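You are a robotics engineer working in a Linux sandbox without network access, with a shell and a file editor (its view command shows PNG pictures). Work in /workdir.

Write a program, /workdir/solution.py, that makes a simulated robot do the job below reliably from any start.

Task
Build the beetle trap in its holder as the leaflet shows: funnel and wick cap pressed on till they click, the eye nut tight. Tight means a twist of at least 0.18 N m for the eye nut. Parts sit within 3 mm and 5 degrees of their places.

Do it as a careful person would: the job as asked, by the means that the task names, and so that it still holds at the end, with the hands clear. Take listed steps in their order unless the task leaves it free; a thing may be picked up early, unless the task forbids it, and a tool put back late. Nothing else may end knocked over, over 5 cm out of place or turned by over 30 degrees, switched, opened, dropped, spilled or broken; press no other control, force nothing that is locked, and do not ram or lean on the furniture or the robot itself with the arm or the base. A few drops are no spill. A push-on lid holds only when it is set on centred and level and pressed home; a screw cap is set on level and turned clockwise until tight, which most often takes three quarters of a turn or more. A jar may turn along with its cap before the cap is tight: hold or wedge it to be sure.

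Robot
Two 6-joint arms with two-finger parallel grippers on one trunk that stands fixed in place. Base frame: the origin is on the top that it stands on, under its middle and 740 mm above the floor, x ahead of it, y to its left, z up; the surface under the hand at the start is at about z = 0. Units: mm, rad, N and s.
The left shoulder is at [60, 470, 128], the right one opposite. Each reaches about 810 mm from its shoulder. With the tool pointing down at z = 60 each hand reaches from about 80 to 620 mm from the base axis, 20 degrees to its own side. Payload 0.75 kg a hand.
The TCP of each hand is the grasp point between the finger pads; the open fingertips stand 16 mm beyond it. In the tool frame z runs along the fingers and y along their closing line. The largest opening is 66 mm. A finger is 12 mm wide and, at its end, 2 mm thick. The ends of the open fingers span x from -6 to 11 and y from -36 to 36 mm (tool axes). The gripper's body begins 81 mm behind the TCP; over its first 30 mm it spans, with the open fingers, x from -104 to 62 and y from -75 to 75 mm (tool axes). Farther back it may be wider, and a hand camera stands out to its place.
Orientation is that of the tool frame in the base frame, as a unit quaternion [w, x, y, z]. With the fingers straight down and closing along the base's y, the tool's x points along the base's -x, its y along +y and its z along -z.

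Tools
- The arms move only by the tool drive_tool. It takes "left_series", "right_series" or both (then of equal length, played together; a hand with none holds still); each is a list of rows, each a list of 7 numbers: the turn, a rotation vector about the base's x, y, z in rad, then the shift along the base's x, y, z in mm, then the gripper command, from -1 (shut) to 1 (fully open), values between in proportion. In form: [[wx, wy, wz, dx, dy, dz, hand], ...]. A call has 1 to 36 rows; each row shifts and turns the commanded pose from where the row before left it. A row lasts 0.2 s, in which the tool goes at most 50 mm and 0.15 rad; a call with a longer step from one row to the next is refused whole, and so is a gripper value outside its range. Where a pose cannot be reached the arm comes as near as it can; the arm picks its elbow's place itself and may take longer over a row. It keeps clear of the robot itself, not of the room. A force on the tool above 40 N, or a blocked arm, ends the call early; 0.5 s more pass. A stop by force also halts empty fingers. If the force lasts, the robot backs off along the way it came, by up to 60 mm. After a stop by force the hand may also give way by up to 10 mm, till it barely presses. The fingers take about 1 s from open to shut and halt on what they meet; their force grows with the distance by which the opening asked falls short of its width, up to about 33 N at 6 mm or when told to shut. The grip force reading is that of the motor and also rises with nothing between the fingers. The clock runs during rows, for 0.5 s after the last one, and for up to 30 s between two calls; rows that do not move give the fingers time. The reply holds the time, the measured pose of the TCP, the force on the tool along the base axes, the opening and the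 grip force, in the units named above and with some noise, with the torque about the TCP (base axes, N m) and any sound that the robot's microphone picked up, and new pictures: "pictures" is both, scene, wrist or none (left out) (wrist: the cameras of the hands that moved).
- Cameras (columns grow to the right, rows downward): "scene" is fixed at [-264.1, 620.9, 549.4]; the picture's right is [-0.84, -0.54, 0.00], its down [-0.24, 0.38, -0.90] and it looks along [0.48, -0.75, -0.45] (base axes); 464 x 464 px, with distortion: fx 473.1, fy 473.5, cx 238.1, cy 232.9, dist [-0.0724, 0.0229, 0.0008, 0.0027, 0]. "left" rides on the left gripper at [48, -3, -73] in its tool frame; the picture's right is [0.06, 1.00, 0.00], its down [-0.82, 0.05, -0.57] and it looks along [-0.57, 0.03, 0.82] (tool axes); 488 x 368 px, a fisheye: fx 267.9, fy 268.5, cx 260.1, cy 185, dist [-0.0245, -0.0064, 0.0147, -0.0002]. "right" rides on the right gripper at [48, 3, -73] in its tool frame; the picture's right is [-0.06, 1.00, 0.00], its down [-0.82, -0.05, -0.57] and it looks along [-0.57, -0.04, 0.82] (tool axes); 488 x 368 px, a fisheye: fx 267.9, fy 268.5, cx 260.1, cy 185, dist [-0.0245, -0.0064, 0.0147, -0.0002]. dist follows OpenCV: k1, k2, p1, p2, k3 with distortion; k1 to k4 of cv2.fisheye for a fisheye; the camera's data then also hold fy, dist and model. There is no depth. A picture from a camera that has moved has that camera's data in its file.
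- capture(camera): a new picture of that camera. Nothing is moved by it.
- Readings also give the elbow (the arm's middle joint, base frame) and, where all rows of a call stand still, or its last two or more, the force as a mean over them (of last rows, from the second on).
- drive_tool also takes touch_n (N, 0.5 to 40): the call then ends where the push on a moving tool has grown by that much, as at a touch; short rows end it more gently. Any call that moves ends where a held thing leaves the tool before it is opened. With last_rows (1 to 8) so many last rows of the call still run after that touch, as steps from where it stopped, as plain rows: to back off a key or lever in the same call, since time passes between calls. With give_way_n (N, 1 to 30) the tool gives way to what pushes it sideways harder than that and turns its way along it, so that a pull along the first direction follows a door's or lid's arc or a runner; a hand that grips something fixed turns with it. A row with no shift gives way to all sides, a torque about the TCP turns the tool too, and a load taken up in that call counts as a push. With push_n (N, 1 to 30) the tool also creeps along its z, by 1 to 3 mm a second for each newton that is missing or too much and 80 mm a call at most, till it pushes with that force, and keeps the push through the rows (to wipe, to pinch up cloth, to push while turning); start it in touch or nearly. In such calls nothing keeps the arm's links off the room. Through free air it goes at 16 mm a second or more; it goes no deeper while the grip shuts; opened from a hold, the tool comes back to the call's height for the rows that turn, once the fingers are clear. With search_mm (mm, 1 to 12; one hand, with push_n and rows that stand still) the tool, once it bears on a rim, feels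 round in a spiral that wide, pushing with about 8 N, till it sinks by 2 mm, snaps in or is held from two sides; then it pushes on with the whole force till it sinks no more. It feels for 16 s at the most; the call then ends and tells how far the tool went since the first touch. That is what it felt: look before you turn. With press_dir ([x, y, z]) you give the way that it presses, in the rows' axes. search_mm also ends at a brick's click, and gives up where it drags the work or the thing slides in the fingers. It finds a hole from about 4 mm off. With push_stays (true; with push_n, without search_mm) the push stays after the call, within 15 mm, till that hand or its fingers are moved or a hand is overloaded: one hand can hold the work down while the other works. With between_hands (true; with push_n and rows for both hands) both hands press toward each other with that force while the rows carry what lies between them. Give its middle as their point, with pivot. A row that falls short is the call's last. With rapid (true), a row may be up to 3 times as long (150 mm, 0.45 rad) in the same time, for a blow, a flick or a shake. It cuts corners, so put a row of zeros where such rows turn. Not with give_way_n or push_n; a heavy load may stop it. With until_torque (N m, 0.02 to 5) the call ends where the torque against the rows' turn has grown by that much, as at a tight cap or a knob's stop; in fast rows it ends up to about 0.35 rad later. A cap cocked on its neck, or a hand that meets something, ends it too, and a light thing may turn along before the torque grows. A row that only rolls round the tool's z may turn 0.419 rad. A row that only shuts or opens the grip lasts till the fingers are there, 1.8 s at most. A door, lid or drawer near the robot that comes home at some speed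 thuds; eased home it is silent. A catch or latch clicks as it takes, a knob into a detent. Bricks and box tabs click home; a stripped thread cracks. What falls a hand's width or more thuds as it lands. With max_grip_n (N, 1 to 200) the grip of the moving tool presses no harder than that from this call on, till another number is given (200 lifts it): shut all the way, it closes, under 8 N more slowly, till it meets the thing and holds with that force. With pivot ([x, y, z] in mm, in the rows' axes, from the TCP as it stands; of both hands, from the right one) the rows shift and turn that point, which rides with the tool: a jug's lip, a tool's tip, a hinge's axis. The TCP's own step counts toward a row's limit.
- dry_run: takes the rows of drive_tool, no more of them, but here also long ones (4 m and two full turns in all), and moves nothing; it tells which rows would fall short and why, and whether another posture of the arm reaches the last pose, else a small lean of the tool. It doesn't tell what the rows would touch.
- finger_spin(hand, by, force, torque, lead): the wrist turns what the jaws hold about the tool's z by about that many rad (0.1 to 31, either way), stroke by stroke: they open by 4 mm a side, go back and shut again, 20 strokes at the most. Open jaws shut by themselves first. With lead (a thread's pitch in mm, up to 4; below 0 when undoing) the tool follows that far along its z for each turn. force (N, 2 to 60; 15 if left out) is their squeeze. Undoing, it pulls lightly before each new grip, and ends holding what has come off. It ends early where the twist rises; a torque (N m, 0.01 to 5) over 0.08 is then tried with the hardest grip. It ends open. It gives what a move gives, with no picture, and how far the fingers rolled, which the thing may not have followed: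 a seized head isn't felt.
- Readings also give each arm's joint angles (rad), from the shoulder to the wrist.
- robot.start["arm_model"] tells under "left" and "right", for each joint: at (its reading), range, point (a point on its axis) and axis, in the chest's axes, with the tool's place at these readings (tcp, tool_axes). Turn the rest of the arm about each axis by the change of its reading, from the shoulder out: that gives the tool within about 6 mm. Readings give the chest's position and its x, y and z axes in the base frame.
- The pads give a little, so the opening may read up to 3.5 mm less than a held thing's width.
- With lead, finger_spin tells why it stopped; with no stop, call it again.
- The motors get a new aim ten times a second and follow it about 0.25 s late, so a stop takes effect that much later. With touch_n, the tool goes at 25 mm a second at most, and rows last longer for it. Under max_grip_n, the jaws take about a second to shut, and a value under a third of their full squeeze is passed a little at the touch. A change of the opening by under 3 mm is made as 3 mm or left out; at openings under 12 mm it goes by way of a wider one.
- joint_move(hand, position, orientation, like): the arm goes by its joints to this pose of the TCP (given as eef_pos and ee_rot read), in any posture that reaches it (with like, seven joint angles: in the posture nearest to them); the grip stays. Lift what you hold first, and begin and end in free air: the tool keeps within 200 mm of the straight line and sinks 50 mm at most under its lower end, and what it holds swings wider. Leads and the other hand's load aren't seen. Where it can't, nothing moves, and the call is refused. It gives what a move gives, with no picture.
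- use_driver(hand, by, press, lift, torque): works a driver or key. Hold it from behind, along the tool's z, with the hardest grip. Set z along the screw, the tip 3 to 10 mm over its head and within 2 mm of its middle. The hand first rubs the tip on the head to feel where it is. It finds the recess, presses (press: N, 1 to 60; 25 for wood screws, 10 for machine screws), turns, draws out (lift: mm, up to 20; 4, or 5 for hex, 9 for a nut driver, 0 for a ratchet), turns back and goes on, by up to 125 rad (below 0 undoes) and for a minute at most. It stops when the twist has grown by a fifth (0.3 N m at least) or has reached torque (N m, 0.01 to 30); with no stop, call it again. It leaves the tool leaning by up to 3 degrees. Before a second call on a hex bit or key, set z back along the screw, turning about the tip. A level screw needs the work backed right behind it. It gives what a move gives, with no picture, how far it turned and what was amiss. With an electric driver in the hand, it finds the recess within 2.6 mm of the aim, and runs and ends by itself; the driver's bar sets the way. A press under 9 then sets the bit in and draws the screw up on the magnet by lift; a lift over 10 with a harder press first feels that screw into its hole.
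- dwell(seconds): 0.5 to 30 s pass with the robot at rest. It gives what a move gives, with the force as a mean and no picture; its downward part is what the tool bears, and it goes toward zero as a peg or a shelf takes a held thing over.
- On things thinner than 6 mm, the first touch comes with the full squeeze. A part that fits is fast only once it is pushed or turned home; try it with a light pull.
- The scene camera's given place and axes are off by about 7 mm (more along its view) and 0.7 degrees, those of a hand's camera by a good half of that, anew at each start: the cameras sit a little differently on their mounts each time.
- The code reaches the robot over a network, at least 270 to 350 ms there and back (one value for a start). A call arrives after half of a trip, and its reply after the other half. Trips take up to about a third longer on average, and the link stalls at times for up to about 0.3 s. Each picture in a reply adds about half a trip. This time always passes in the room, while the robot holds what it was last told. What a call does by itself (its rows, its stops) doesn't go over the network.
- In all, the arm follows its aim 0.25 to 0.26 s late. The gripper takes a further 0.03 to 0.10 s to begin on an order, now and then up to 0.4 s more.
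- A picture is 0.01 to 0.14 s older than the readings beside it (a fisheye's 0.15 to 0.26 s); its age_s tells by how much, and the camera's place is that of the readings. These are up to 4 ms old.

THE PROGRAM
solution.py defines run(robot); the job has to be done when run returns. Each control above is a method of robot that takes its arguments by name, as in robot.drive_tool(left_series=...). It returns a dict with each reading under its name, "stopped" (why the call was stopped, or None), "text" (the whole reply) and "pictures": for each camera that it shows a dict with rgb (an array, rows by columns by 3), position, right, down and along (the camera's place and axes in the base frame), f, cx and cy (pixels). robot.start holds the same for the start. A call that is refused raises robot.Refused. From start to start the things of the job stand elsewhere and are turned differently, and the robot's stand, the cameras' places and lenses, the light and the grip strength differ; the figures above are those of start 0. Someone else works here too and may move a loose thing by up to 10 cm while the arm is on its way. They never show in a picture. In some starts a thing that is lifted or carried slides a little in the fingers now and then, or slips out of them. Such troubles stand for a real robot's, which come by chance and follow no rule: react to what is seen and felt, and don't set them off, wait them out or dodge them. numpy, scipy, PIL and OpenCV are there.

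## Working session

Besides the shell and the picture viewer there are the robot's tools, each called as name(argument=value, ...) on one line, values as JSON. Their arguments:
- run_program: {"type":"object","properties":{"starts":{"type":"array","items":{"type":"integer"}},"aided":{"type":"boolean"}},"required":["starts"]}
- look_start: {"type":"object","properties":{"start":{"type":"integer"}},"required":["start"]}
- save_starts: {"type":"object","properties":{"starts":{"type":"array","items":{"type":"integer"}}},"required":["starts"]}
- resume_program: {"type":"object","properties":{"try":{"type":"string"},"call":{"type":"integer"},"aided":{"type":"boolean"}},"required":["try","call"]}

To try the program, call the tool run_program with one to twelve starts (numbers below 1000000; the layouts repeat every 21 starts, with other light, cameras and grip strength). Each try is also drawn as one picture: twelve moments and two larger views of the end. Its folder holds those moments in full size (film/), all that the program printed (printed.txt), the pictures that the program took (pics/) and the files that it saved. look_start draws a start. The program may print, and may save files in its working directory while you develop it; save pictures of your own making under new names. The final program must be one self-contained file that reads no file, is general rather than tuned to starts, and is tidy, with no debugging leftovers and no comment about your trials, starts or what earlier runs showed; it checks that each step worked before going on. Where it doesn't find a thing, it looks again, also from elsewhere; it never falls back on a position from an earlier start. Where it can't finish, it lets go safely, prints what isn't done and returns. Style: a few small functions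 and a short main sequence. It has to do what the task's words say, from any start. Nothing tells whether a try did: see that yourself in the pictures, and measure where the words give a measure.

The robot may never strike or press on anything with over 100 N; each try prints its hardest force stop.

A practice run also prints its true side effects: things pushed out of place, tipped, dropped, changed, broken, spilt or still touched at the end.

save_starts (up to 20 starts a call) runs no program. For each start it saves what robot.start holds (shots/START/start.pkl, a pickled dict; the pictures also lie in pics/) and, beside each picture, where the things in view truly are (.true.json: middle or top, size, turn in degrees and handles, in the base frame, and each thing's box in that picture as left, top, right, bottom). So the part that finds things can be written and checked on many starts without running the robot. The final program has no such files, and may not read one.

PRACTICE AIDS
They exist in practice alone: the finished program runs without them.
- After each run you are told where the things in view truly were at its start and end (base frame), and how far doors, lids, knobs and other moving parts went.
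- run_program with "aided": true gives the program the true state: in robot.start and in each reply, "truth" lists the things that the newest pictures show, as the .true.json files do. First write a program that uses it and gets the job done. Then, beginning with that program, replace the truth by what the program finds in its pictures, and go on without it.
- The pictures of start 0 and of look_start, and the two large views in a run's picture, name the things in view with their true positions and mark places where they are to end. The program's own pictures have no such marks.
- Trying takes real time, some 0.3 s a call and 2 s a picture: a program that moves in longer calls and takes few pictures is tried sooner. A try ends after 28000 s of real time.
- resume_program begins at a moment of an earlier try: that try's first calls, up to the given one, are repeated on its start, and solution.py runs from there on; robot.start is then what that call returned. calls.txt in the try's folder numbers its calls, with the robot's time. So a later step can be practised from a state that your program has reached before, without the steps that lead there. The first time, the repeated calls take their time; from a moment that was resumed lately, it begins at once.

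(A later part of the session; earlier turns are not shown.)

```bash
cd /workdir && cat src/45_calibration.py src/50_fitting.py src/55_search.py
```

```text
# ---------------------------------------------------------------- calibration on the table's grain

def table_grid(step):
    x, y = np.meshgrid(np.arange(-70, 620, step), np.arange(-700, 640, step))
    return np.dstack([x, y, 0 * x]).astype(np.float32)


def learn_looks(arm, views):
    """Find the wood's colour in this camera, and mask the fingers: they are dark in every view."""
    bright = np.percentile([v.rgb.max(2) for v in views], 70, axis=0)
    fingers = (bright < .62 * np.median(bright[:100, 100:])).astype(np.uint8)
    fingers = cv2.dilate(fingers, np.ones((9, 9), np.uint8)) > 0
    from_above = [view.light_and_chroma()[1][~fingers] for view in views if view.pose[2, 2] < -.9]
    arm.wood = np.median(np.concatenate(from_above), 0)
    for view in views:
        view.masked = fingers


def grain_map(view, grid):
    """The wood grain as seen from straight above, and where this view shows it."""
    light, chroma = view.light_and_chroma()
    wood = (abs(chroma - view.arm.wood - [.02, -.03]) < [.11, .15]).all(2) & ~view.masked
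    wood = cv2.morphologyEx(wood.astype(np.uint8), cv2.MORPH_CLOSE, np.ones((3, 3), np.uint8))
    wood = cv2.erode(wood, np.ones((5, 5), np.uint8), borderValue=0)
    uv = np.concatenate([view.pixels(rows) for rows in np.array_split(grid, 16)], dtype=np.float32)
    near = ((grid - np.float32(view.pose[:3, 3])) ** 2).sum(2) < 700 * view.pose[2, 3]
    shown = (cv2.remap(wood, uv, None, cv2.INTER_NEAREST) * near).astype(np.float32)
    grey = cv2.remap(light + chroma[..., 0] / 2, uv, None, cv2.INTER_LINEAR) * shown
    fine, coarse = (cv2.GaussianBlur(grey, (0, 0), s) / (cv2.GaussianBlur(shown, (0, 0), s) + 1e-6)
                    for s in (.8, 3.5))
    return np.uint8(128.5 + 3000 * np.clip(fine - coarse, -.04, .04) * shown), shown > 0


def match_patch(patch, window):
    """Offset of a patch from the middle of a window and that offset's weights, or None."""
    score = cv2.matchTemplate(window, patch, cv2.TM_CCOEFF_NORMED)
    _, best, _, (x, y) = cv2.minMaxLoc(score)
    if best < .45 or min(x, y) < 1 or max(x, y) > len(score) - 2:
        return None
    s = score[y - 1:y + 2, x - 1:x + 2].astype(float)
    twist = (s[0, 2] + s[2, 0] - s[2, 2] - s[0, 0]) / 4
    peak = np.array([[2 * best - s[1, 2] - s[1, 0], twist], [twist, 2 * best - s[2, 1] - s[0, 1]]])
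    if np.linalg.eigvalsh(peak)[0] < .005:
        return None
    offset = np.linalg.solve(peak, [s[1, 2] - s[1, 0], s[2, 1] - s[0, 1]]) / 2 + [x, y] - len(score) // 2
    return offset, np.linalg.cholesky(peak * 10 / (1.02 - best)).T


def grain_ties(views, step, reach, half=18):
    """Spots of the table seen in two views: the views' numbers, both rays, and weights."""
    grid, pad, ties = table_grid(step), half + reach, []
    maps, shown = zip(*(grain_map(view, grid) for view in views))
    full = [cv2.blur(np.float32(s), (2 * half + 1,) * 2)[pad:-pad:half + 4, pad:-pad:half + 4] > .7 for s in shown]
    for i, j in itertools.combinations(range(len(views)), 2):
        for a, b in np.argwhere(full[i] & full[j]) * (half + 4) + pad:
            match = match_patch(maps[i][a - half:a + half + 1, b - half:b + half + 1],
                                maps[j][a - pad:a + pad + 1, b - pad:b + pad + 1])
            if match:
                rays = [carry(inv(views[i].pose), grid[a, b]),
                        carry(inv(views[j].pose), grid[a, b] + [*match[0] * step, 0])]
                ties.append(((i, j), rays, match[1] / step))
    return [np.array(column) for column in zip(*ties)]


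def tie_misfit(views, pairs, rays, weights):
    """How far apart the rays of each tie meet the table, and how that changes with the views' poses."""
    poses = np.array([view.pose for view in views])[pairs]
    d = np.einsum("nkij,nkj->nki", poses[..., :3, :3], rays)
    d *= (-poses[..., 2, 3] / d[..., 2])[..., None]
    spots = poses[..., :2, 3] + d[..., :2]
    along = np.concatenate([np.broadcast_to(np.eye(2), (len(d), 2, 2, 2)), -d[..., :2, None] / d[..., 2:, None]], 3)
    slopes = weights[:, None] @ np.concatenate([along, np.cross(d[:, :, None], along)], 3)
    J, n = np.zeros((len(d), 2, len(views), 6)), np.arange(len(d))
    J[n, :, pairs[:, 0]], J[n, :, pairs[:, 1]] = slopes[:, 0], -slopes[:, 1]
    return np.einsum("nij,nj->ni", weights, spots[:, 0] - spots[:, 1]), J.reshape(2 * len(d), -1)


def apply_errors(arms, views, errors):
    """Hand out the arms' and the views' errors; returns how the views' poses change with them."""
    n = len(ERROR_SIZES)
    slopes = np.eye(6 * len(views), len(errors), 2 * n).reshape(len(views), 6, -1)
    for k, view in enumerate(views):
        own = slice(n * arms.index(view.arm), n * arms.index(view.arm) + n)
        view.arm.errors = errors[own]
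        pose = view.pose_for(errors[own])
        view.pose = nudge(pose, errors[2 * n + 6 * k:][:6])
        slopes[k, :, own] = np.array([gap(pose, view.pose_for(errors[own] + d)) for d in np.eye(n) * 1e-4]).T * 1e4
    return slopes.reshape(6 * len(views), -1)


def calibrate(arms, views):
    """Find the errors of the readings that make all views of the table's grain agree."""
    for arm in arms:
        learn_looks(arm, [view for view in views if view.arm is arm])
    sizes = np.r_[ERROR_SIZES, ERROR_SIZES, np.tile([.2] * 3 + [.001] * 3, len(views))]
    x = np.zeros(len(sizes))
    for step, reach, widths in ((2.5, 22, [20, 15, 10, 7, 5, 4, 3, 2, 2]), (2, 8, [5, 4, 3, 2, 1.5, 1.5]),
                                (1.25, 4, [2, 1.5, 1, 1, 1])):
        ties = grain_ties(views, step, reach)
        for width in widths:
            B = apply_errors(arms, views, x * sizes) * sizes
            misfit, J = tie_misfit(views, *ties)
            weighted = J.T * np.repeat(.5 / (1 + (misfit ** 2).sum(1) / width ** 2) ** 2, 2)
            x -= np.linalg.solve(B.T @ (weighted @ J) @ B + np.eye(len(x)), B.T @ (weighted @ misfit.ravel()) + x)
        apply_errors(arms, views, x * sizes)
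    if np.median(np.linalg.norm(misfit, axis=1)) > 1.5:
        raise Trouble("the views of the table do not agree")


# ---------------------------------------------------------------- fitting shapes to pictures

GLOSSY = "brown"


class Thing:
    """sure: the merit that proves a find; joined: it is part of the trap by now; slot: where it is in the rack."""

    def __init__(self, name, shape, colour=None, pose=None, sure=.45):
        self.name, self.shape, self.colour, self.pose, self.sure = name, shape, colour, pose, sure
        self.joined, self.last_pose, self.slot = False, None, None

    @property
    def middle(self):
        return carry(self.pose, self.shape.middle)

    @property
    def lost(self):
        return self.pose is None and self.last_pose is not None

    def hides(self, eye, points):
        local = inv(self.pose)
        return self.shape.hides(carry(local, eye), carry(local, points))


def sample(image, uv):
    return cv2.remap(image, uv.astype(np.float32), None, cv2.INTER_LINEAR, borderMode=cv2.BORDER_REPLICATE)


def seen_edges(view, thing, others):
    """The thing's edge samples in plain sight: points, pixels, outward normals there, and shares."""
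    eye, shape, R = view.pose[:3, 3], thing.shape, thing.pose[:3, :3]
    k = shape.outline(carry(inv(thing.pose), eye))
    points = carry(thing.pose, shape.points[k])
    free = view.shows(view.pixels(points)) & (np.linalg.norm(points - eye, axis=1) > 45)
    for other in others:
        if other is not thing and free.any():
            free[free] = ~other.hides(eye, points[free])
    k, points = k[free], points[free]
    uv = view.pixels(points)
    normals = unit(view.pixels(points + .1 * shape.tangents[k] @ R.T) - uv)[:, ::-1] * [1, -1]
    outward = view.pixels(points + .1 * shape.sides[k].sum(1) @ R.T) - uv
    return points, uv, normals * np.where((normals * outward).sum(1) < 0, -1, 1)[:, None], shape.share[k]


def find_edges(view, colour, uv, normals, reach):
    """Offset of the likeliest edge along each normal, and how clear it is."""
    s = np.arange(-reach - 1, reach + 1.1, .5)
    across = uv[:, None] + normals[:, None] * s[:, None]
    along = (normals[:, ::-1] * [1, -1])[:, None]
    profile = sum(sample(view.tones(), across + along * a) for a in (-1, 0, 1)) / 3
    slope = np.linalg.norm(profile[:, 2:] - profile[:, :-2], axis=2)
    before, here, after = slope[:, :-2], slope[:, 1:-1], slope[:, 2:]
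    inside = 1 if colour == GLOSSY else sample(view.likeness(colour), across[:, 2:-2] - 1.7 * normals[:, None])
    clear = np.clip((here - .12) / .45, 0, 1) * (here >= before) * (here >= after) * (.25 + .75 * inside)
    best = np.arange(len(uv)), (clear * np.exp(-1.4 * (s[2:-2] / reach) ** 2)).argmax(1)
    fine = .25 * (before - after)[best] / np.minimum((before + after - 2 * here)[best], -1e-6)
    return s[2:-2][best[1]] + np.clip(fine, -.5, .5), clear[best]


class Slack:
    """How far things and views may be off together: mm along and degrees about the axes of a pose."""

    def __init__(self, members, axes, shifts, turns):
        self.members, self.axes = members, axes
        self.sizes = np.r_[np.broadcast_to(shifts, 3), np.broadcast_to(turns, 3) * DEG]

    def slopes(self, points, directions):
        """How far the points go along the directions for each of the six ways to be off."""
        R = self.axes[:3, :3]
        return np.c_[directions @ R, np.cross(points - self.axes[:3, 3], directions) @ R] * self.sizes

    def apply(self, step):
        for member in self.members:
            member.pose = self.axes @ nudge(shift(), step * self.sizes) @ inv(self.axes) @ member.pose


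def loose(things, across, up, tilt, yaw):
    return Slack(things, shift(*things[0].middle), (across, across, up), (tilt, tilt, yaw))


def things_in(slacks):
    return list(dict.fromkeys(m for slack in slacks for m in slack.members if isinstance(m, Thing)))


def edges_of(view, slacks, others):
    """For each thing that has slack: its edges in the view, and how they shift as the slack is used."""
    things = things_in(slacks)
    for thing in things:
        points, uv, normals, share = seen_edges(view, thing, dict.fromkeys([*things, *others, *view.hands]))
        if len(points):
            g = np.array([((view.pixels(points + .01 * d) - uv) * normals).sum(1) * 100 for d in np.eye(3)]).T
            J = [((thing in s.members) - (view in s.members)) * s.slopes(points, g) for s in slacks]
            yield thing, uv, normals, share, np.hstack(J)


Fit = collections.namedtuple("Fit", "score support poses")


def refine(slacks, views, others=(), reaches=(6, 5, 4, 3, 2, 2), view_slack=(.4, .1), guess=()):
    """Where the things' edges lie on the pictures' edges, setting out from a guess at the slack's use.

    support is the share of each thing's edges that was found; the score also counts the slack that was used.
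    """
    things = things_in(slacks)
    homes = {member: member.pose for member in [*things, *views]}
    slacks = slacks + [Slack([view], view.pose, *view_slack) for view in views]
    used = np.r_[guess, np.zeros(6 * len(slacks) - len(guess))]
    for reach in reaches:
        use_slack(homes, slacks, used)
        blocks, counts = [], {thing: np.array([0., 5.]) for thing in things}
        for view in views:
            for thing, uv, normals, share, J in edges_of(view, slacks, others):
                offsets, clear = find_edges(view, thing.colour, uv, normals, reach)
                blocks.append((offsets, clear * share, J))
                counts[thing] += (clear * share) @ np.exp(-offsets ** 2 / 1.5), share.sum()
        if not blocks:
            break
        offsets, weights, J = (np.concatenate(column) for column in zip(*blocks))
        step = np.zeros(len(used))
        for width in np.array([1, .7, .5, .35, .3]) * reach:
            weighted = J.T * (weights / (1 + ((offsets - J @ step) / width) ** 2) ** 2)
            step = np.linalg.solve(weighted @ J + np.eye(len(used)), weighted @ offsets - used)
        used = used + step
    use_slack(homes, slacks, used)
    result = Fit(sum(.4 * (found - .3 * sought) for found, sought in counts.values()) - used @ used / 2,
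                 {thing: found / sought for thing, (found, sought) in counts.items()},
                 {member: member.pose for member in homes})
    use_slack(homes, [], [])
    return result


def use_slack(homes, slacks, used):
    for member, home in homes.items():
        member.pose = home
    for slack, own in zip(slacks, np.reshape(used, (-1, 6))):
        slack.apply(own)


def guesses(slacks, views, tries):
    """Ways for the first thing to be off, ever farther: at random, and step by step where it swings freely."""
    first = things_in(slacks)[0]
    sizes = np.concatenate([s.sizes * (first in s.members and not set(views) & set(s.members)) for s in slacks])
    swings = np.eye(len(sizes))[(np.arange(len(sizes)) % 6 > 2) & (sizes > 5 * DEG)]
    for attempt in range(tries):
        guess = (sizes > 0) * RANDOM.normal(size=len(sizes)) * min(.4 * attempt, 3)
        yield guess
        yield from .3 * guess + np.r_[swings, -swings] * .8 * (attempt + 1)


def fit(slacks, views, others, tries=4, enough=.62, view_slack=(1.2, .25)):
    """The best of several refinements, the first of them from where the things are thought to be."""
    best = refine(slacks, views, others, (4, 3, 3, 2, 2), view_slack)
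    for guess in guesses(slacks, views, tries):
        trial = refine(slacks, views, others, (12, 9, 7, 5, 4, 3, 2, 2), view_slack, guess)
        best = max(best, trial, key=lambda f: f.score)
        if best.support[things_in(slacks)[0]] > enough:
            break
    return best


def adopt(result):
    for thing in result.support:
        thing.pose = result.poses[thing]


# ---------------------------------------------------------------- searching for things

TABLE = np.array([[-60., -700.], [720., 450.]])


def grounded(shape, pose):
    """The pose shifted so that the shape touches the table, with its middle over the origin."""
    return shift(*-carry(pose, shape.middle)[:2], -carry(pose, shape.points)[:, 2].min()) @ pose


def resting(shape, tilt=0., spin=0., floor=0.):
    return shift(z=floor) @ grounded(shape, about(X_AXIS, tilt) @ about(Z_AXIS, spin))


def colour_maps(views, colour, others):
    """For each view: the colour's likeness and a weight, nil where other things are in the way."""
    maps = []
    for view in views:
        free = (~view.masked).astype(np.uint8)
        for other in [*others, *view.hands]:
            points = carry(inv(view.pose) @ other.pose, other.shape.cloud)
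            if points[:, 2].min() > 5:
                cv2.fillConvexPoly(free, cv2.convexHull(view.lens.pixels(points).astype(np.int32)), 0)
        maps.append((view, np.uint8(255 * np.dstack([view.likeness(colour) * free, free]))))
    return maps


def occupancy(maps, points):
    """In what share of the views each point shows in the colour."""
    sums = np.zeros((*points.shape[:2], 2), np.float32)
    for view, image in maps:
        local = carry(inv(view.pose), points).astype(np.float32)
        weight = np.minimum(1, (350 ** 2 / (local ** 2).sum(2)) ** 2) / 255
        sums += cv2.remap(image, view.lens.pixels(local).astype(np.float32), None, cv2.INTER_LINEAR) * weight[..., None]
    return sums[..., 0] / (sums[..., 1] + .15)


def outline_scores(maps, shape, rest, places):
    """How well the colour fills the shape, and no more than it, at each place (x, y, yaw)."""
    core, halo = carry(rest, shape.core), carry(rest, shape.halo)
    local = np.r_[core, halo[halo[:, 2] > 0]]
    flat = (local[:, 0] + 1j * local[:, 1]) * np.exp(1j * places[:, 2:]) + places[:, :1] + 1j * places[:, 1:2]
    filled = occupancy(maps, np.dstack([flat.real, flat.imag, local[:, 2] + 0 * flat.real]))
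    return filled[:, :len(core)].mean(1) - (filled[:, len(core):] ** 2).mean(1)


def likely_places(maps, shape, rest, area, step, count=2000):
    """Places (x, y, yaw) drawn where a patch of the colour stands out."""
    cells = np.dstack(np.meshgrid(*[np.arange(low, high, step) for low, high in area.T]))
    heights = np.percentile(carry(rest, shape.core)[:, 2], [20, 60])
    filled = np.mean([occupancy(maps, np.dstack([cells, 0 * cells[..., 0] + z])) for z in heights], 0)
    patch, around = (cv2.GaussianBlur(filled, (0, 0), s * shape.radius / step, borderType=cv2.BORDER_CONSTANT)
                     for s in (.3, 1.5))
    odds = np.maximum(patch - around, 1e-3).ravel().astype(float) ** 3
    return np.c_[RANDOM.choice(cells.reshape(-1, 2), count, p=odds / odds.sum()), RANDOM.uniform(0, 2 * np.pi, count)]


def likely_poses(maps, shape, rest, area, count=3):
    """The best few poses, well apart, for a shape that rests so within the area; with their scores."""
    step = np.clip(shape.radius / 4, 4, 25)
    places = likely_places(maps, shape, rest, area, step)
    scores, found = outline_scores(maps, shape, rest, places), []
    while len(found) < count and len(places) and scores.max() > max([.08] + [.4 * f[0] for f in found]):
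        near = np.linalg.norm(places[:, :2] - places[scores.argmax(), :2], axis=1) < .4 * shape.radius + 8
        best = places[near][np.argsort(-scores[near])[:8]]
        for across, yaw in ((1, .5), (.8, .3), (.5, .2), (.3, .15), (.1, 3), (.2, .1), (.1, .05)):
            tries = np.r_[best, np.repeat(best, 14, 0)]
            tries[len(best):] += RANDOM.normal(size=(14 * len(best), 3)) * [across * step, across * step, yaw]
            tried = outline_scores(maps, shape, rest, tries)
            best = tries[np.argsort(-tried)[:8]]
        found.append((tried.max(), shift(*best[0, :2]) @ turn([0, 0, best[0, 2]]) @ rest))
        places, scores = places[~near], scores[~near]
    return found


def facing(views, point, count=8):
    """The nearest of the views that show the point."""
    views = [view for view in views if view.shows(view.pixels(point))]
    return sorted(views, key=lambda view: np.linalg.norm(view.pose[:3, 3] - point))[:count]


def search(thing, rests, views, others, area):
    """The thing's likeliest pose within the area, and a merit for it, up to 1."""
    maps, best = colour_maps(views, thing.colour, others), (0., None)
    tries = sorted((f for rest in rests for f in likely_poses(maps, thing.shape, rest, area)), key=lambda f: -f[0])
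    for score, pose in tries[:5]:
        if score > .55 * tries[0][0]:
            trial = Thing(thing.name, thing.shape, thing.colour, pose)
            result = refine([loose([trial], 6, .5, .5, 10)], facing(views, trial.middle), others)
            best = max(best, (np.sqrt(score * result.support[trial]), result.poses[trial]), key=lambda b: b[0])
    return best
```

```bash
cd /workdir && cat src/60_planning.py src/65_kit.py src/70_finding.py
```

```text
# ---------------------------------------------------------------- reach and clearance

LONGEST, NEAREST = 596., 95.  # the wrist from the shoulder, and ahead of its upright axis
DOWN = about(Y_AXIS, 180)
PARKED = np.array([0, -40, 115, 0, 95, 0]) * DEG


class NoWay(Trouble):
    """No free way was found, and nothing has moved."""


def ease(arm, q):
    """How far (mm, roughly) a posture is from the arm's limits; below zero it is beyond them."""
    out, _, up = links(np.zeros(3), np.r_[0, q[1:]])[2][:3, 3]
    return min(LONGEST - np.hypot(out, up), out - NEAREST, 150 * min(*(q - LOWEST), *(HIGHEST - q), 2.2 - abs(q[3])))


@functools.lru_cache(64)
def hand_points(width):
    """Points on the hand, each with the room that it wants beyond the fingers' own."""
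    fingers = [carry(finger.pose, finger.shape.cloud) for finger in fingers_at(np.eye(4), width)]
    points = np.concatenate([PALM.cloud, *fingers])
    return points, 5 * ramp(points[:, 2], -20, -100)


def off_foot(q, width):
    """The robot keeps the hand some 10 mm from a column round the arm's foot; this is the room that is left."""
    hand = hand_points(round(width))[0]
    x, y, z = carry(links((0, 0, 128), q)[3], hand[hand[:, 0] > -45]).T
    return min(np.hypot(np.maximum(np.hypot(x, y) - radius, 0), np.maximum(z - top, 0)).min() / 2 - 2.5
               for radius, top in ((105, 76), (70, 170)))


class Space:
    """What an arm has to keep clear of. A lost part may stand anywhere, so the hand does not sink to its height."""

    def __init__(self, arm, without=(), alone=False, extra=()):
        lowest = carry(arm.pose, hand_points(round(arm.width))[0])[:, 2].min() - 20
        self.arm, self.floor = arm, max([0.] + [min(lowest, np.ptp(t.shape.points[:, 2])) for t in arm.things if t.lost])
        things = [t for t in arm.things if t.pose is not None and t not in without and t is not arm.load]
        things += [*extra, *([] if alone else arm.other.body())]
        self.tree = cKDTree(np.concatenate([carry(t.pose, t.shape.cloud) for t in things]))

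    def around(self, points, spare=0.):
        distance = self.tree.query(points, distance_upper_bound=32)[0]
        return min(20., (np.minimum(distance, points[:, 2] + 2 - self.floor) - spare).min())

    def clearance(self, q, width, load=None):
        """The least room (mm, 20 at most) around the arm, its hand and the points of its load."""
        upper, fore = links(self.arm.shoulder, q + self.arm.errors[:6])[:2]
        tool, (hand, spare) = self.arm.tool_at(q), hand_points(round(width))
        hand, palm = carry(tool, hand), carry(inv(fore) @ tool, PALM.cloud[PALM.cloud[:, 2] > -141])
        rooms = [self.around(hand, spare), off_foot(q, width),
                 self.around(np.r_[carry(upper, UPPER_LINK.cloud), carry(fore, FORE_LINK.cloud)], 10.),
                 np.linalg.norm(palm - np.clip(palm * X_AXIS, 0, 260), axis=1).min() - 30]
        return min(rooms + ([] if load is None else [self.around(carry(tool, load))]))

    def room(self, stops):
        """The least of ease and clearance over several poses of the tool, each with its opening."""
        postures = [self.arm.joints_at(pose) for pose, _ in stops]
        room = min(ease(self.arm, q) + 3 for q in postures)
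        if any(effort(a, b) > 600 for a, b in itertools.pairwise(postures)):
            return -1.
        for q, (_, width) in zip(postures, stops):
            if room > 0:
                room = min(room, self.clearance(q, width))
        return room


def random_via(arm, start, end, scatter):
    """A posture somewhere between two others; every other one keeps the hand as tilted as it is at either end."""
    via = start + (end - start) * RANDOM.uniform() + [0, -.15, -.05, 0, 0, 0] + RANDOM.normal(size=6) * scatter
    if RANDOM.uniform() < .5:
        return via
    tool = arm.tool_at((start, end)[RANDOM.integers(2)]) @ shift(z=-RANDOM.uniform(0, 100))
    towards = (arm.tool_at(via) - tool)[:3, 3] * RANDOM.uniform()
    return arm.joints_at(nudge(tool, np.r_[towards, 0, 0, RANDOM.normal() * 2 * scatter]))


def find_way(arm, end):
    """Postures that lead to the end, clear of everything; the open vial is not tipped on the way."""
    space, start, width = Space(arm), arm.joints, max(arm.width, (arm.fingers + 1) * OPEN / 2)
    load = arm.load and carry(arm.hold, arm.load.shape.cloud[::2])
    ends = [(q, space.clearance(q, width, load)) for q in (start, end)]

    def tipped(q):
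        return tilt_of(arm.tool_at(q) @ arm.hold) if arm.load and arm.load.shape is VIAL else 0

    def passable(a, b, room):
        postures, steepest = swing(a, b, 18.), max(tipped(start), tipped(end)) + 30
        return all(tipped(q) < steepest
                   and space.clearance(q, width, load) >= min(room, *(c - 1.5 + .06 * effort(q, e) for e, c in ends))
                   for q in RANDOM.permutation(postures))

    if passable(start, end, 16):
        return [end]
    trees = [[start]], [[end]]
    for attempt in range(900):
        via, room = random_via(arm, start, end, min(.1 + attempt / 150, .7)), 16 - attempt / 180
        if ease(arm, via) < 0 or space.clearance(via, width, load) < room + 2:
            continue
        reached = []
        for tree in trees:
            nearest = sorted(tree, key=lambda way: effort(way[0], way[-1]) + 1.5 * effort(way[-1], via))[:2]
            reached.append(next((way + [via] for way in nearest if passable(way[-1], via, room)), None))
            tree += [reached[-1]] if reached[-1] else []
        if all(reached):
            return reached[0][1:] + reached[1][-2::-1]
    raise NoWay(f"the {arm.side} arm finds no free way")


def travel(arm, end):
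    arm.goal = arm.joints
    stops = [arm.joints, *find_way(arm, end)]
    path = [q for a, b in itertools.pairwise(stops) for q in swing(a, b, 22. if arm.load else 32.) + [b]]
    if not arm.play(path, afresh=True):
        raise Trouble(f"the {arm.side} arm was stopped on its way")
    if apart(arm.pose, arm.tool_at(arm.aim - arm.lead(end)))[0] > 16:
        DBG("RESYNC", gap(arm.tool_at(end), arm.pose))
        arm.start_afresh()
        arm.play(swing(arm.goal, end))


def park(arm):
    if effort(arm.joints, PARKED) > 60:
        try:
            travel(arm, PARKED)
        except NoWay:
            travel(arm.other, PARKED)
            travel(arm, PARKED)


# ---------------------------------------------------------------- choosing where to look from

def viewpoints(arm, target, distances, avoid=(), rises=(5, 25, 45, 70)):
    """Places around the target from which the arm can look at it, with the fingers open."""
    space, camera = Space(arm, extra=avoid), shift(*-arm.camera_in_tool()[:3, 3])
    hands, now = arm.other.body(), arm.joints
    for rise, distance in itertools.product(rises, distances):
        for heading in np.arange(RANDOM.uniform(0, 15), 360, 15 / np.cos(rise * DEG)):
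            way = carry(about(Z_AXIS, heading) @ about(Y_AXIS, -rise), X_AXIS)
            tools = [frame(Z_AXIS, -way, target + way * distance) @ about(Z_AXIS, roll) @ about(Y_AXIS, 20) @ camera
                     for roll in range(0, 360, 45)]
            postures = [q for q in (joints_for(arm.shoulder, tool) - arm.errors[:6] for tool in tools)
                        if ease(arm, q) > 12]
            postures = sorted(postures, key=lambda q: effort(now, q) + 150 * abs(q[3]))[:4]
            q = next((q for q in postures if space.clearance(q, OPEN) > 16), None)
            if q is not None:
                yield Viewpoint(arm, q, OPEN, hands)


def worth(view, slacks, others):
    """How much the view would tell about each way to be off: its information matrix."""
    unsure = slacks + [Slack([view], view.pose, 1.2, .25)]
    total = np.eye(6 * len(unsure)) + sum(J.T * share * .1 @ J for *_, share, J in edges_of(view, unsure, others))
    return np.linalg.inv(np.linalg.inv(total)[:-6, :-6]) - np.eye(6 * len(slacks))


def observe(arm, target, slacks, others, count, taken=(), avoid=(), distances=(130, 190)):
    """Pictures from where they best tell how the first thing with slack lies to the second, or to the table."""
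    part, base = (things_in(slacks) + [None])[:2]
    points = np.repeat(carry(part.pose, part.shape.core), 3, 0)
    directions = np.tile(np.eye(3), (len(part.shape.core), 1))
    G = np.hstack([((part in s.members) - (base in s.members)) * s.slopes(points, directions) for s in slacks])
    told = np.eye(6 * len(slacks)) + sum(worth(view, slacks, others) for view in taken)
    offers = {place: worth(place, slacks, others) for place in viewpoints(arm, target, distances, avoid)}
    views = []
    while offers and len(views) < count:
        now = arm.joints
        place = min(offers, key=lambda p: np.log(np.trace(np.linalg.solve(told + offers[p], G.T @ G)))
                    + effort(now, p.joints) / 3000 + sum(200 / (50 + effort(v.joints, p.joints)) / 4 for v in views))
        offer = offers.pop(place)
        with contextlib.suppress(NoWay):
            views.append(look_from(arm, place.joints))
            told += offer
    return views


def look_from(arm, posture):
    arm.fingers = 1.
    travel(arm, posture)
    return arm.look()


# ---------------------------------------------------------------- the kit

Grip = collections.namedtuple("Grip", "pose width cost")


def pinches(point, width, yaws, leans, depth=4., cost=0.):
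    """Grips in a part's axes: the pads meet at the point, and the hand leans by so many degrees."""
    return [Grip(shift(*point) @ about(Z_AXIS, yaw) @ DOWN @ about(Y_AXIS, lean) @ shift(-3, 0, -depth), width, cost)
            for yaw in yaws for lean in leans]


def opening(grip):
    return min(OPEN, grip.width + 13)


def reachable(shape, grips):
    """Those of the grips that the open hand gets to without touching the shape."""
    tree = cKDTree(shape.cloud)
    return [grip for grip in grips if all(
        tree.query(carry(grip.pose @ shift(z=back), hand_points(opening(grip))[0]), distance_upper_bound=3)[0].min() > 2
        for back in (0, -15, -30))]


class Part(Thing):
    """rests: how it usually lies about; falls: how else it may land; stands: how it may be set down."""

    def __init__(self, name, shape, colour, sure, grips, rests, falls=(), stands=None, squeeze=200, spare_grips=()):
        super().__init__(name, shape, colour, sure=sure)
        self.grips, self.spare_grips, self.squeeze = reachable(shape, grips), spare_grips, squeeze
        self.rests, self.falls = ([resting(shape, *lie) for lie in lies] for lies in (rests, falls))
        self.stands = self.rests[:1] if stands is None else [resting(shape, *lie) for lie in stands]
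        self.round = shape in (VIAL, CAP, NUT, ROOF)


def make_fin(name, slot):
    grips = [grip for x, z in ((-18, 112), (2, 112), (23, 112), (18, 88), (-15, 70), (2, 62), (18, 52))
             for grip in pinches((x, 0, z), 3., (0, 180), range(-95, 96, 10), 0.)]
    by_edges = [Grip(frame(way * Z_AXIS, side * Y_AXIS, (-4.75, 0, 21)) @ shift(-3, 0, -14), 56.5, 5.)
                for way in (1, -1) for side in (1, -1)]
    spares = [grip for x, z, lean in ((-16, 20, 180), (14, 60, 95), (-14, 60, -95), (0, 108, 0))
              for grip in pinches((x, 0, z), 3., (0,), (lean,), 0.) + pinches((x, 0, z), 3., (180,), (-lean,), 0.)]
    fin = Part(name, FIN, "red", .42, grips + by_edges, [], [(90,), (-90,)], [], spare_grips=spares)
    fin.slot = slot
    return fin


def make_nut():
    grips = (pinches((0, 0, 9.5), 20., (0, 180), range(-20, 21, 5), 9.)
             + pinches((0, 0, 9.5), 20., (90, 270), [*range(-130, -39, 5), *range(40, 131, 5)], 9.)
             + pinches((0, 0, 9.5), 20., (70, 110, 250, 290), [*range(-120, -39, 10), *range(40, 121, 10)], 11., 3.))
    by_eye = [grip for x in (-12.8, 12.8) for grip in pinches((x, 0, 32.5), 6.2, (90, 270), (-76, 76), 11.5, 6.)]
    return Part("nut", NUT, "pale", .52, grips + by_eye, [(104,), (0,)])


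def make_parts():
    square, round_, upright = range(0, 360, 90), range(0, 360, 30), [(0,)]
    return [
        Part("roof", ROOF, "red", .42, pinches((0, 0, 20), 32., range(0, 360, 20), range(-30, 31, 10), 11.), upright),
        *[make_fin(f"fin {k}", slot) for k, slot in enumerate(SLOTS, 1)],
        Part("funnel", FUNNEL, "red", .42, pinches((0, 0, 125), 20.6, square, range(-90, 91, 15), 0.),
             [(0,), (54,)], [(117, 0), (117, 30), (117, 60)]),
        Part("jar", JAR, "pale", .42, pinches((0, 0, 58), 54., square, range(-60, 61, 15))
             + pinches((0, 0, 38), 54., square, (-135, 135), cost=3.), upright, [(90,), (180,)], [(0,), (90,)], 20),
        Part("strainer", STRAINER, "pale", .43, pinches((0, 0, 53), 9.4, round_, range(-40, 41, 10), 10.)
             + pinches((0, 0, 47), 9.4, round_, (-75, -60, 60, 75), 12., 1.), upright, [(110,)]),
        Part("cap", CAP, "pale", .58, pinches((0, 0, 8.5), 22., round_, range(-30, 31, 10), 11.)
             + pinches((0, 0, 8), 22., round_, (-130, -50, 50, 130), 11., 1.), upright, [(90,), (157,)], [(0,), (90,)]),
        make_nut(),
        Part("vial", VIAL, "amber", .3, pinches((0, 0, 46), 26., round_, range(-60, 61, 15), 12.5), upright, [(83,)])]


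def fixtures():
    return [Thing("mast foot", MAST_FOOT, pose=shift()), Thing("mast", MAST, pose=shift()),
            Thing("left foot", ARM_FOOT, pose=shift(60, 470)), Thing("right foot", ARM_FOOT, pose=shift(60, -470))]


def named(things, name):
    return next(thing for thing in things if thing.name == name)


def known(things, but=None):
    return [thing for thing in things if thing.pose is not None and thing is not but]


# ---------------------------------------------------------------- finding things

SURVEY = {
    "left": [(-25, -25, 110, -35, 95, -35), (-25, -15, 105, -35, 65, -120), (-45, 10, 75, -35, 80, -150),
             (-35, 10, 70, -40, 120, -100), (-55, 20, 50, -25, 115, -60), (-105, -20, 110, 40, 105, -75),
             (-105, -40, 120, 35, 75, 145), (-70, 10, 70, 35, 85, 80), (-65, 25, 40, 20, 110, 110),
             (-55, 20, 55, 35, 115, 140), (30, -45, 120, -30, 85, 85)],
    "right": [(85, -40, 115, -40, 95, -110), (85, -20, 105, -30, 105, -90), (70, 10, 75, -30, 75, -125),
              (55, 15, 55, -30, 120, -115), (25, -20, 110, -40, 85, -75), (-10, 0, 75, -20, 110, -120),
              (-30, -30, 115, 40, 95, 65), (-30, 10, 65, 20, 105, 145), (-40, -45, 125, 15, 60, 145),
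              (30, 25, 45, 35, 110, 130), (55, 25, 45, 35, 100, 85), (80, -30, 115, -35, 100, 95),
              (65, -40, 115, 35, 85, 50), (60, -15, 100, 30, 105, 35)]}


def first_survey(arms):
    """Pictures of the whole table, from high above all that stands on it."""
    for arm in arms:
        arm.glide(shift(z=max(0., 275 - arm.pose[2, 3])) @ arm.pose)
    views = []
    arms[1].play(swing(arms[1].goal, PARKED))
    for arm in arms:
        for posture in SURVEY[arm.side]:
            arm.play(swing(arm.goal, np.array(posture) * DEG), rest=2)
            views.append(arm.look())
    return views


def survey(arms):
    """Pictures of the whole table, from those places that are clear of what has been built."""
    views = []
    for arm in arms:
        park(arm.other)
        for posture in np.array(SURVEY[arm.side]) * DEG:
            if Space(arm).clearance(posture, OPEN) > 18:
                with contextlib.suppress(NoWay):
                    views.append(look_from(arm, posture))
    return views


def around(point, reach):
    return np.clip([point[:2] - reach, point[:2] + reach], *TABLE)


def find(thing, rests, views, others, area=TABLE):
    """Search the views for the thing; tells if it was found beyond doubt, and only then sets its pose."""
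    best = 0., None
    for _ in range(3):
        if best[0] < thing.sure + .08:
            best = max(best, search(thing, rests, views, others, area), key=lambda found: found[0])
    DBG("find", thing.name, best[0], best[1] is not None and best[1][:3, 3], best[1] is not None and tilt_of(best[1]))
    if best[0] > thing.sure:
        thing.pose = best[1]
    return best[0] > thing.sure


def find_part(part, rests, views, things):
    """Search near the part's last place, then the whole table, and then in and on the holder."""
    others, holder = known(things, part), named(things, "holder")
    areas = [TABLE] if part.last_pose is None else [around(part.last_pose[:3, 3], 170), TABLE]
    if any(find(part, rests, views, others, area) for area in areas) or holder.pose is None:
        return
    others.remove(holder)
    for floor, reach in ((8, 24), (36, 60)) if part.shape.radius < 40 else ():
        if find(part, [shift(z=floor) @ rest for rest in rests], views, others, around(holder.middle, reach)):
            return


def find_rack(views, things):
    """The fins that are still in the rack show where it is, and the rack which way they point."""
    rack, fins = named(things, "rack"), [thing for thing in things if thing.slot is not None]
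    slots = np.array([fin.slot for fin in fins])
    tops = Thing("fin tops", Shape([box(-33, 33, y - 1.5, y + 1.5, 44, 132) for y in slots - slots.mean()], 4.),
                 "red", sure=.36)
    if not find(tops, [resting(tops.shape, floor=44)], views, [t for t in known(things, rack) if t not in fins]):
        return
    views = facing(views, tops.middle)
    ways = [Thing("rack", RACK, "brown", tops.pose @ about(Z_AXIS, angle) @ shift(y=-slots.mean())) for angle in (0, 180)]
    rack.pose = max(ways, key=lambda way: refine([loose([way], .5, .1, .1, .3)], views, [tops], (3, 2)).score).pose
    for fin in fins:
        fin.pose = rack.pose @ shift(0, fin.slot, 8)


def find_all(views, things):
    """Find what is missing, big things first, so that they are not taken for small ones."""
    for name in ("roof", "rack", "funnel", "holder", "leaflet", "jar", "strainer", "cap", "nut", "vial"):
        thing = named(things, name)
        if thing.pose is not None:
            continue
        if name == "rack":
            find_rack(views, things)
        elif isinstance(thing, Part):
            find_part(thing, thing.rests, views, things)
        elif find(thing, [resting(thing.shape)], views, known(things)) and name == "holder":
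            thing.pose = max((thing.pose @ Q for Q in QUARTERS), key=lambda pose: pose[0, 0])


def find_site(arms, things):
    """Nothing is moved before all that is big enough to be in the way has been found."""
    big = [thing for thing in things if thing.shape.radius > 50]
    if any(thing.pose is None for thing in big):
        find_all(survey(arms), things)
    for thing in big:
        if thing.pose is None:
            raise Trouble(f"the {thing.name} is not to be seen")


def shows_at(part, pose, views, things):
    """Whether the views show the part at or near this pose; if so, that becomes its pose."""
    trial = Thing(part.name, part.shape, part.colour, pose)
    result = fit([loose([trial], 3, 1, 1, 3)], facing(views, trial.middle), known(things, part), 3, .5, (.6, .15))
    if result.support[trial] > part.sure:
        part.pose = result.poses[trial]
    return result.support[trial] > part.sure


def look_around(arm, part):
    """A few pictures of the part's last place, from above and from several sides."""
    park(arm.other)
    point, distance = part.last_pose[:3, 3] * [1, 1, 0], 220 + 2 * part.shape.radius
    places, views = list(viewpoints(arm, point, (distance,), rises=(55,))), []
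    for place in places[::len(places) // 4 + 1]:
        with contextlib.suppress(NoWay):
            views.append(look_from(arm, place.joints))
    return views


def find_again(arms, part, hunches):
    """Look for a lost part: at the poses where it may well be, and then lying any way up."""
    views, things = survey(arms), arms[0].things
    for arm in arms if part.lost else ():
        views += look_around(arm, part)
    KEEP(views, arms)
    if part.slot is not None:
        find_rack(views, things)
    if part.pose is None and not any(shows_at(part, pose, views, things) for pose in hunches):
        find_part(part, part.rests + part.falls, views, things)
    if part.pose is None:
        raise Trouble(f"the {part.name} is not to be seen")
```

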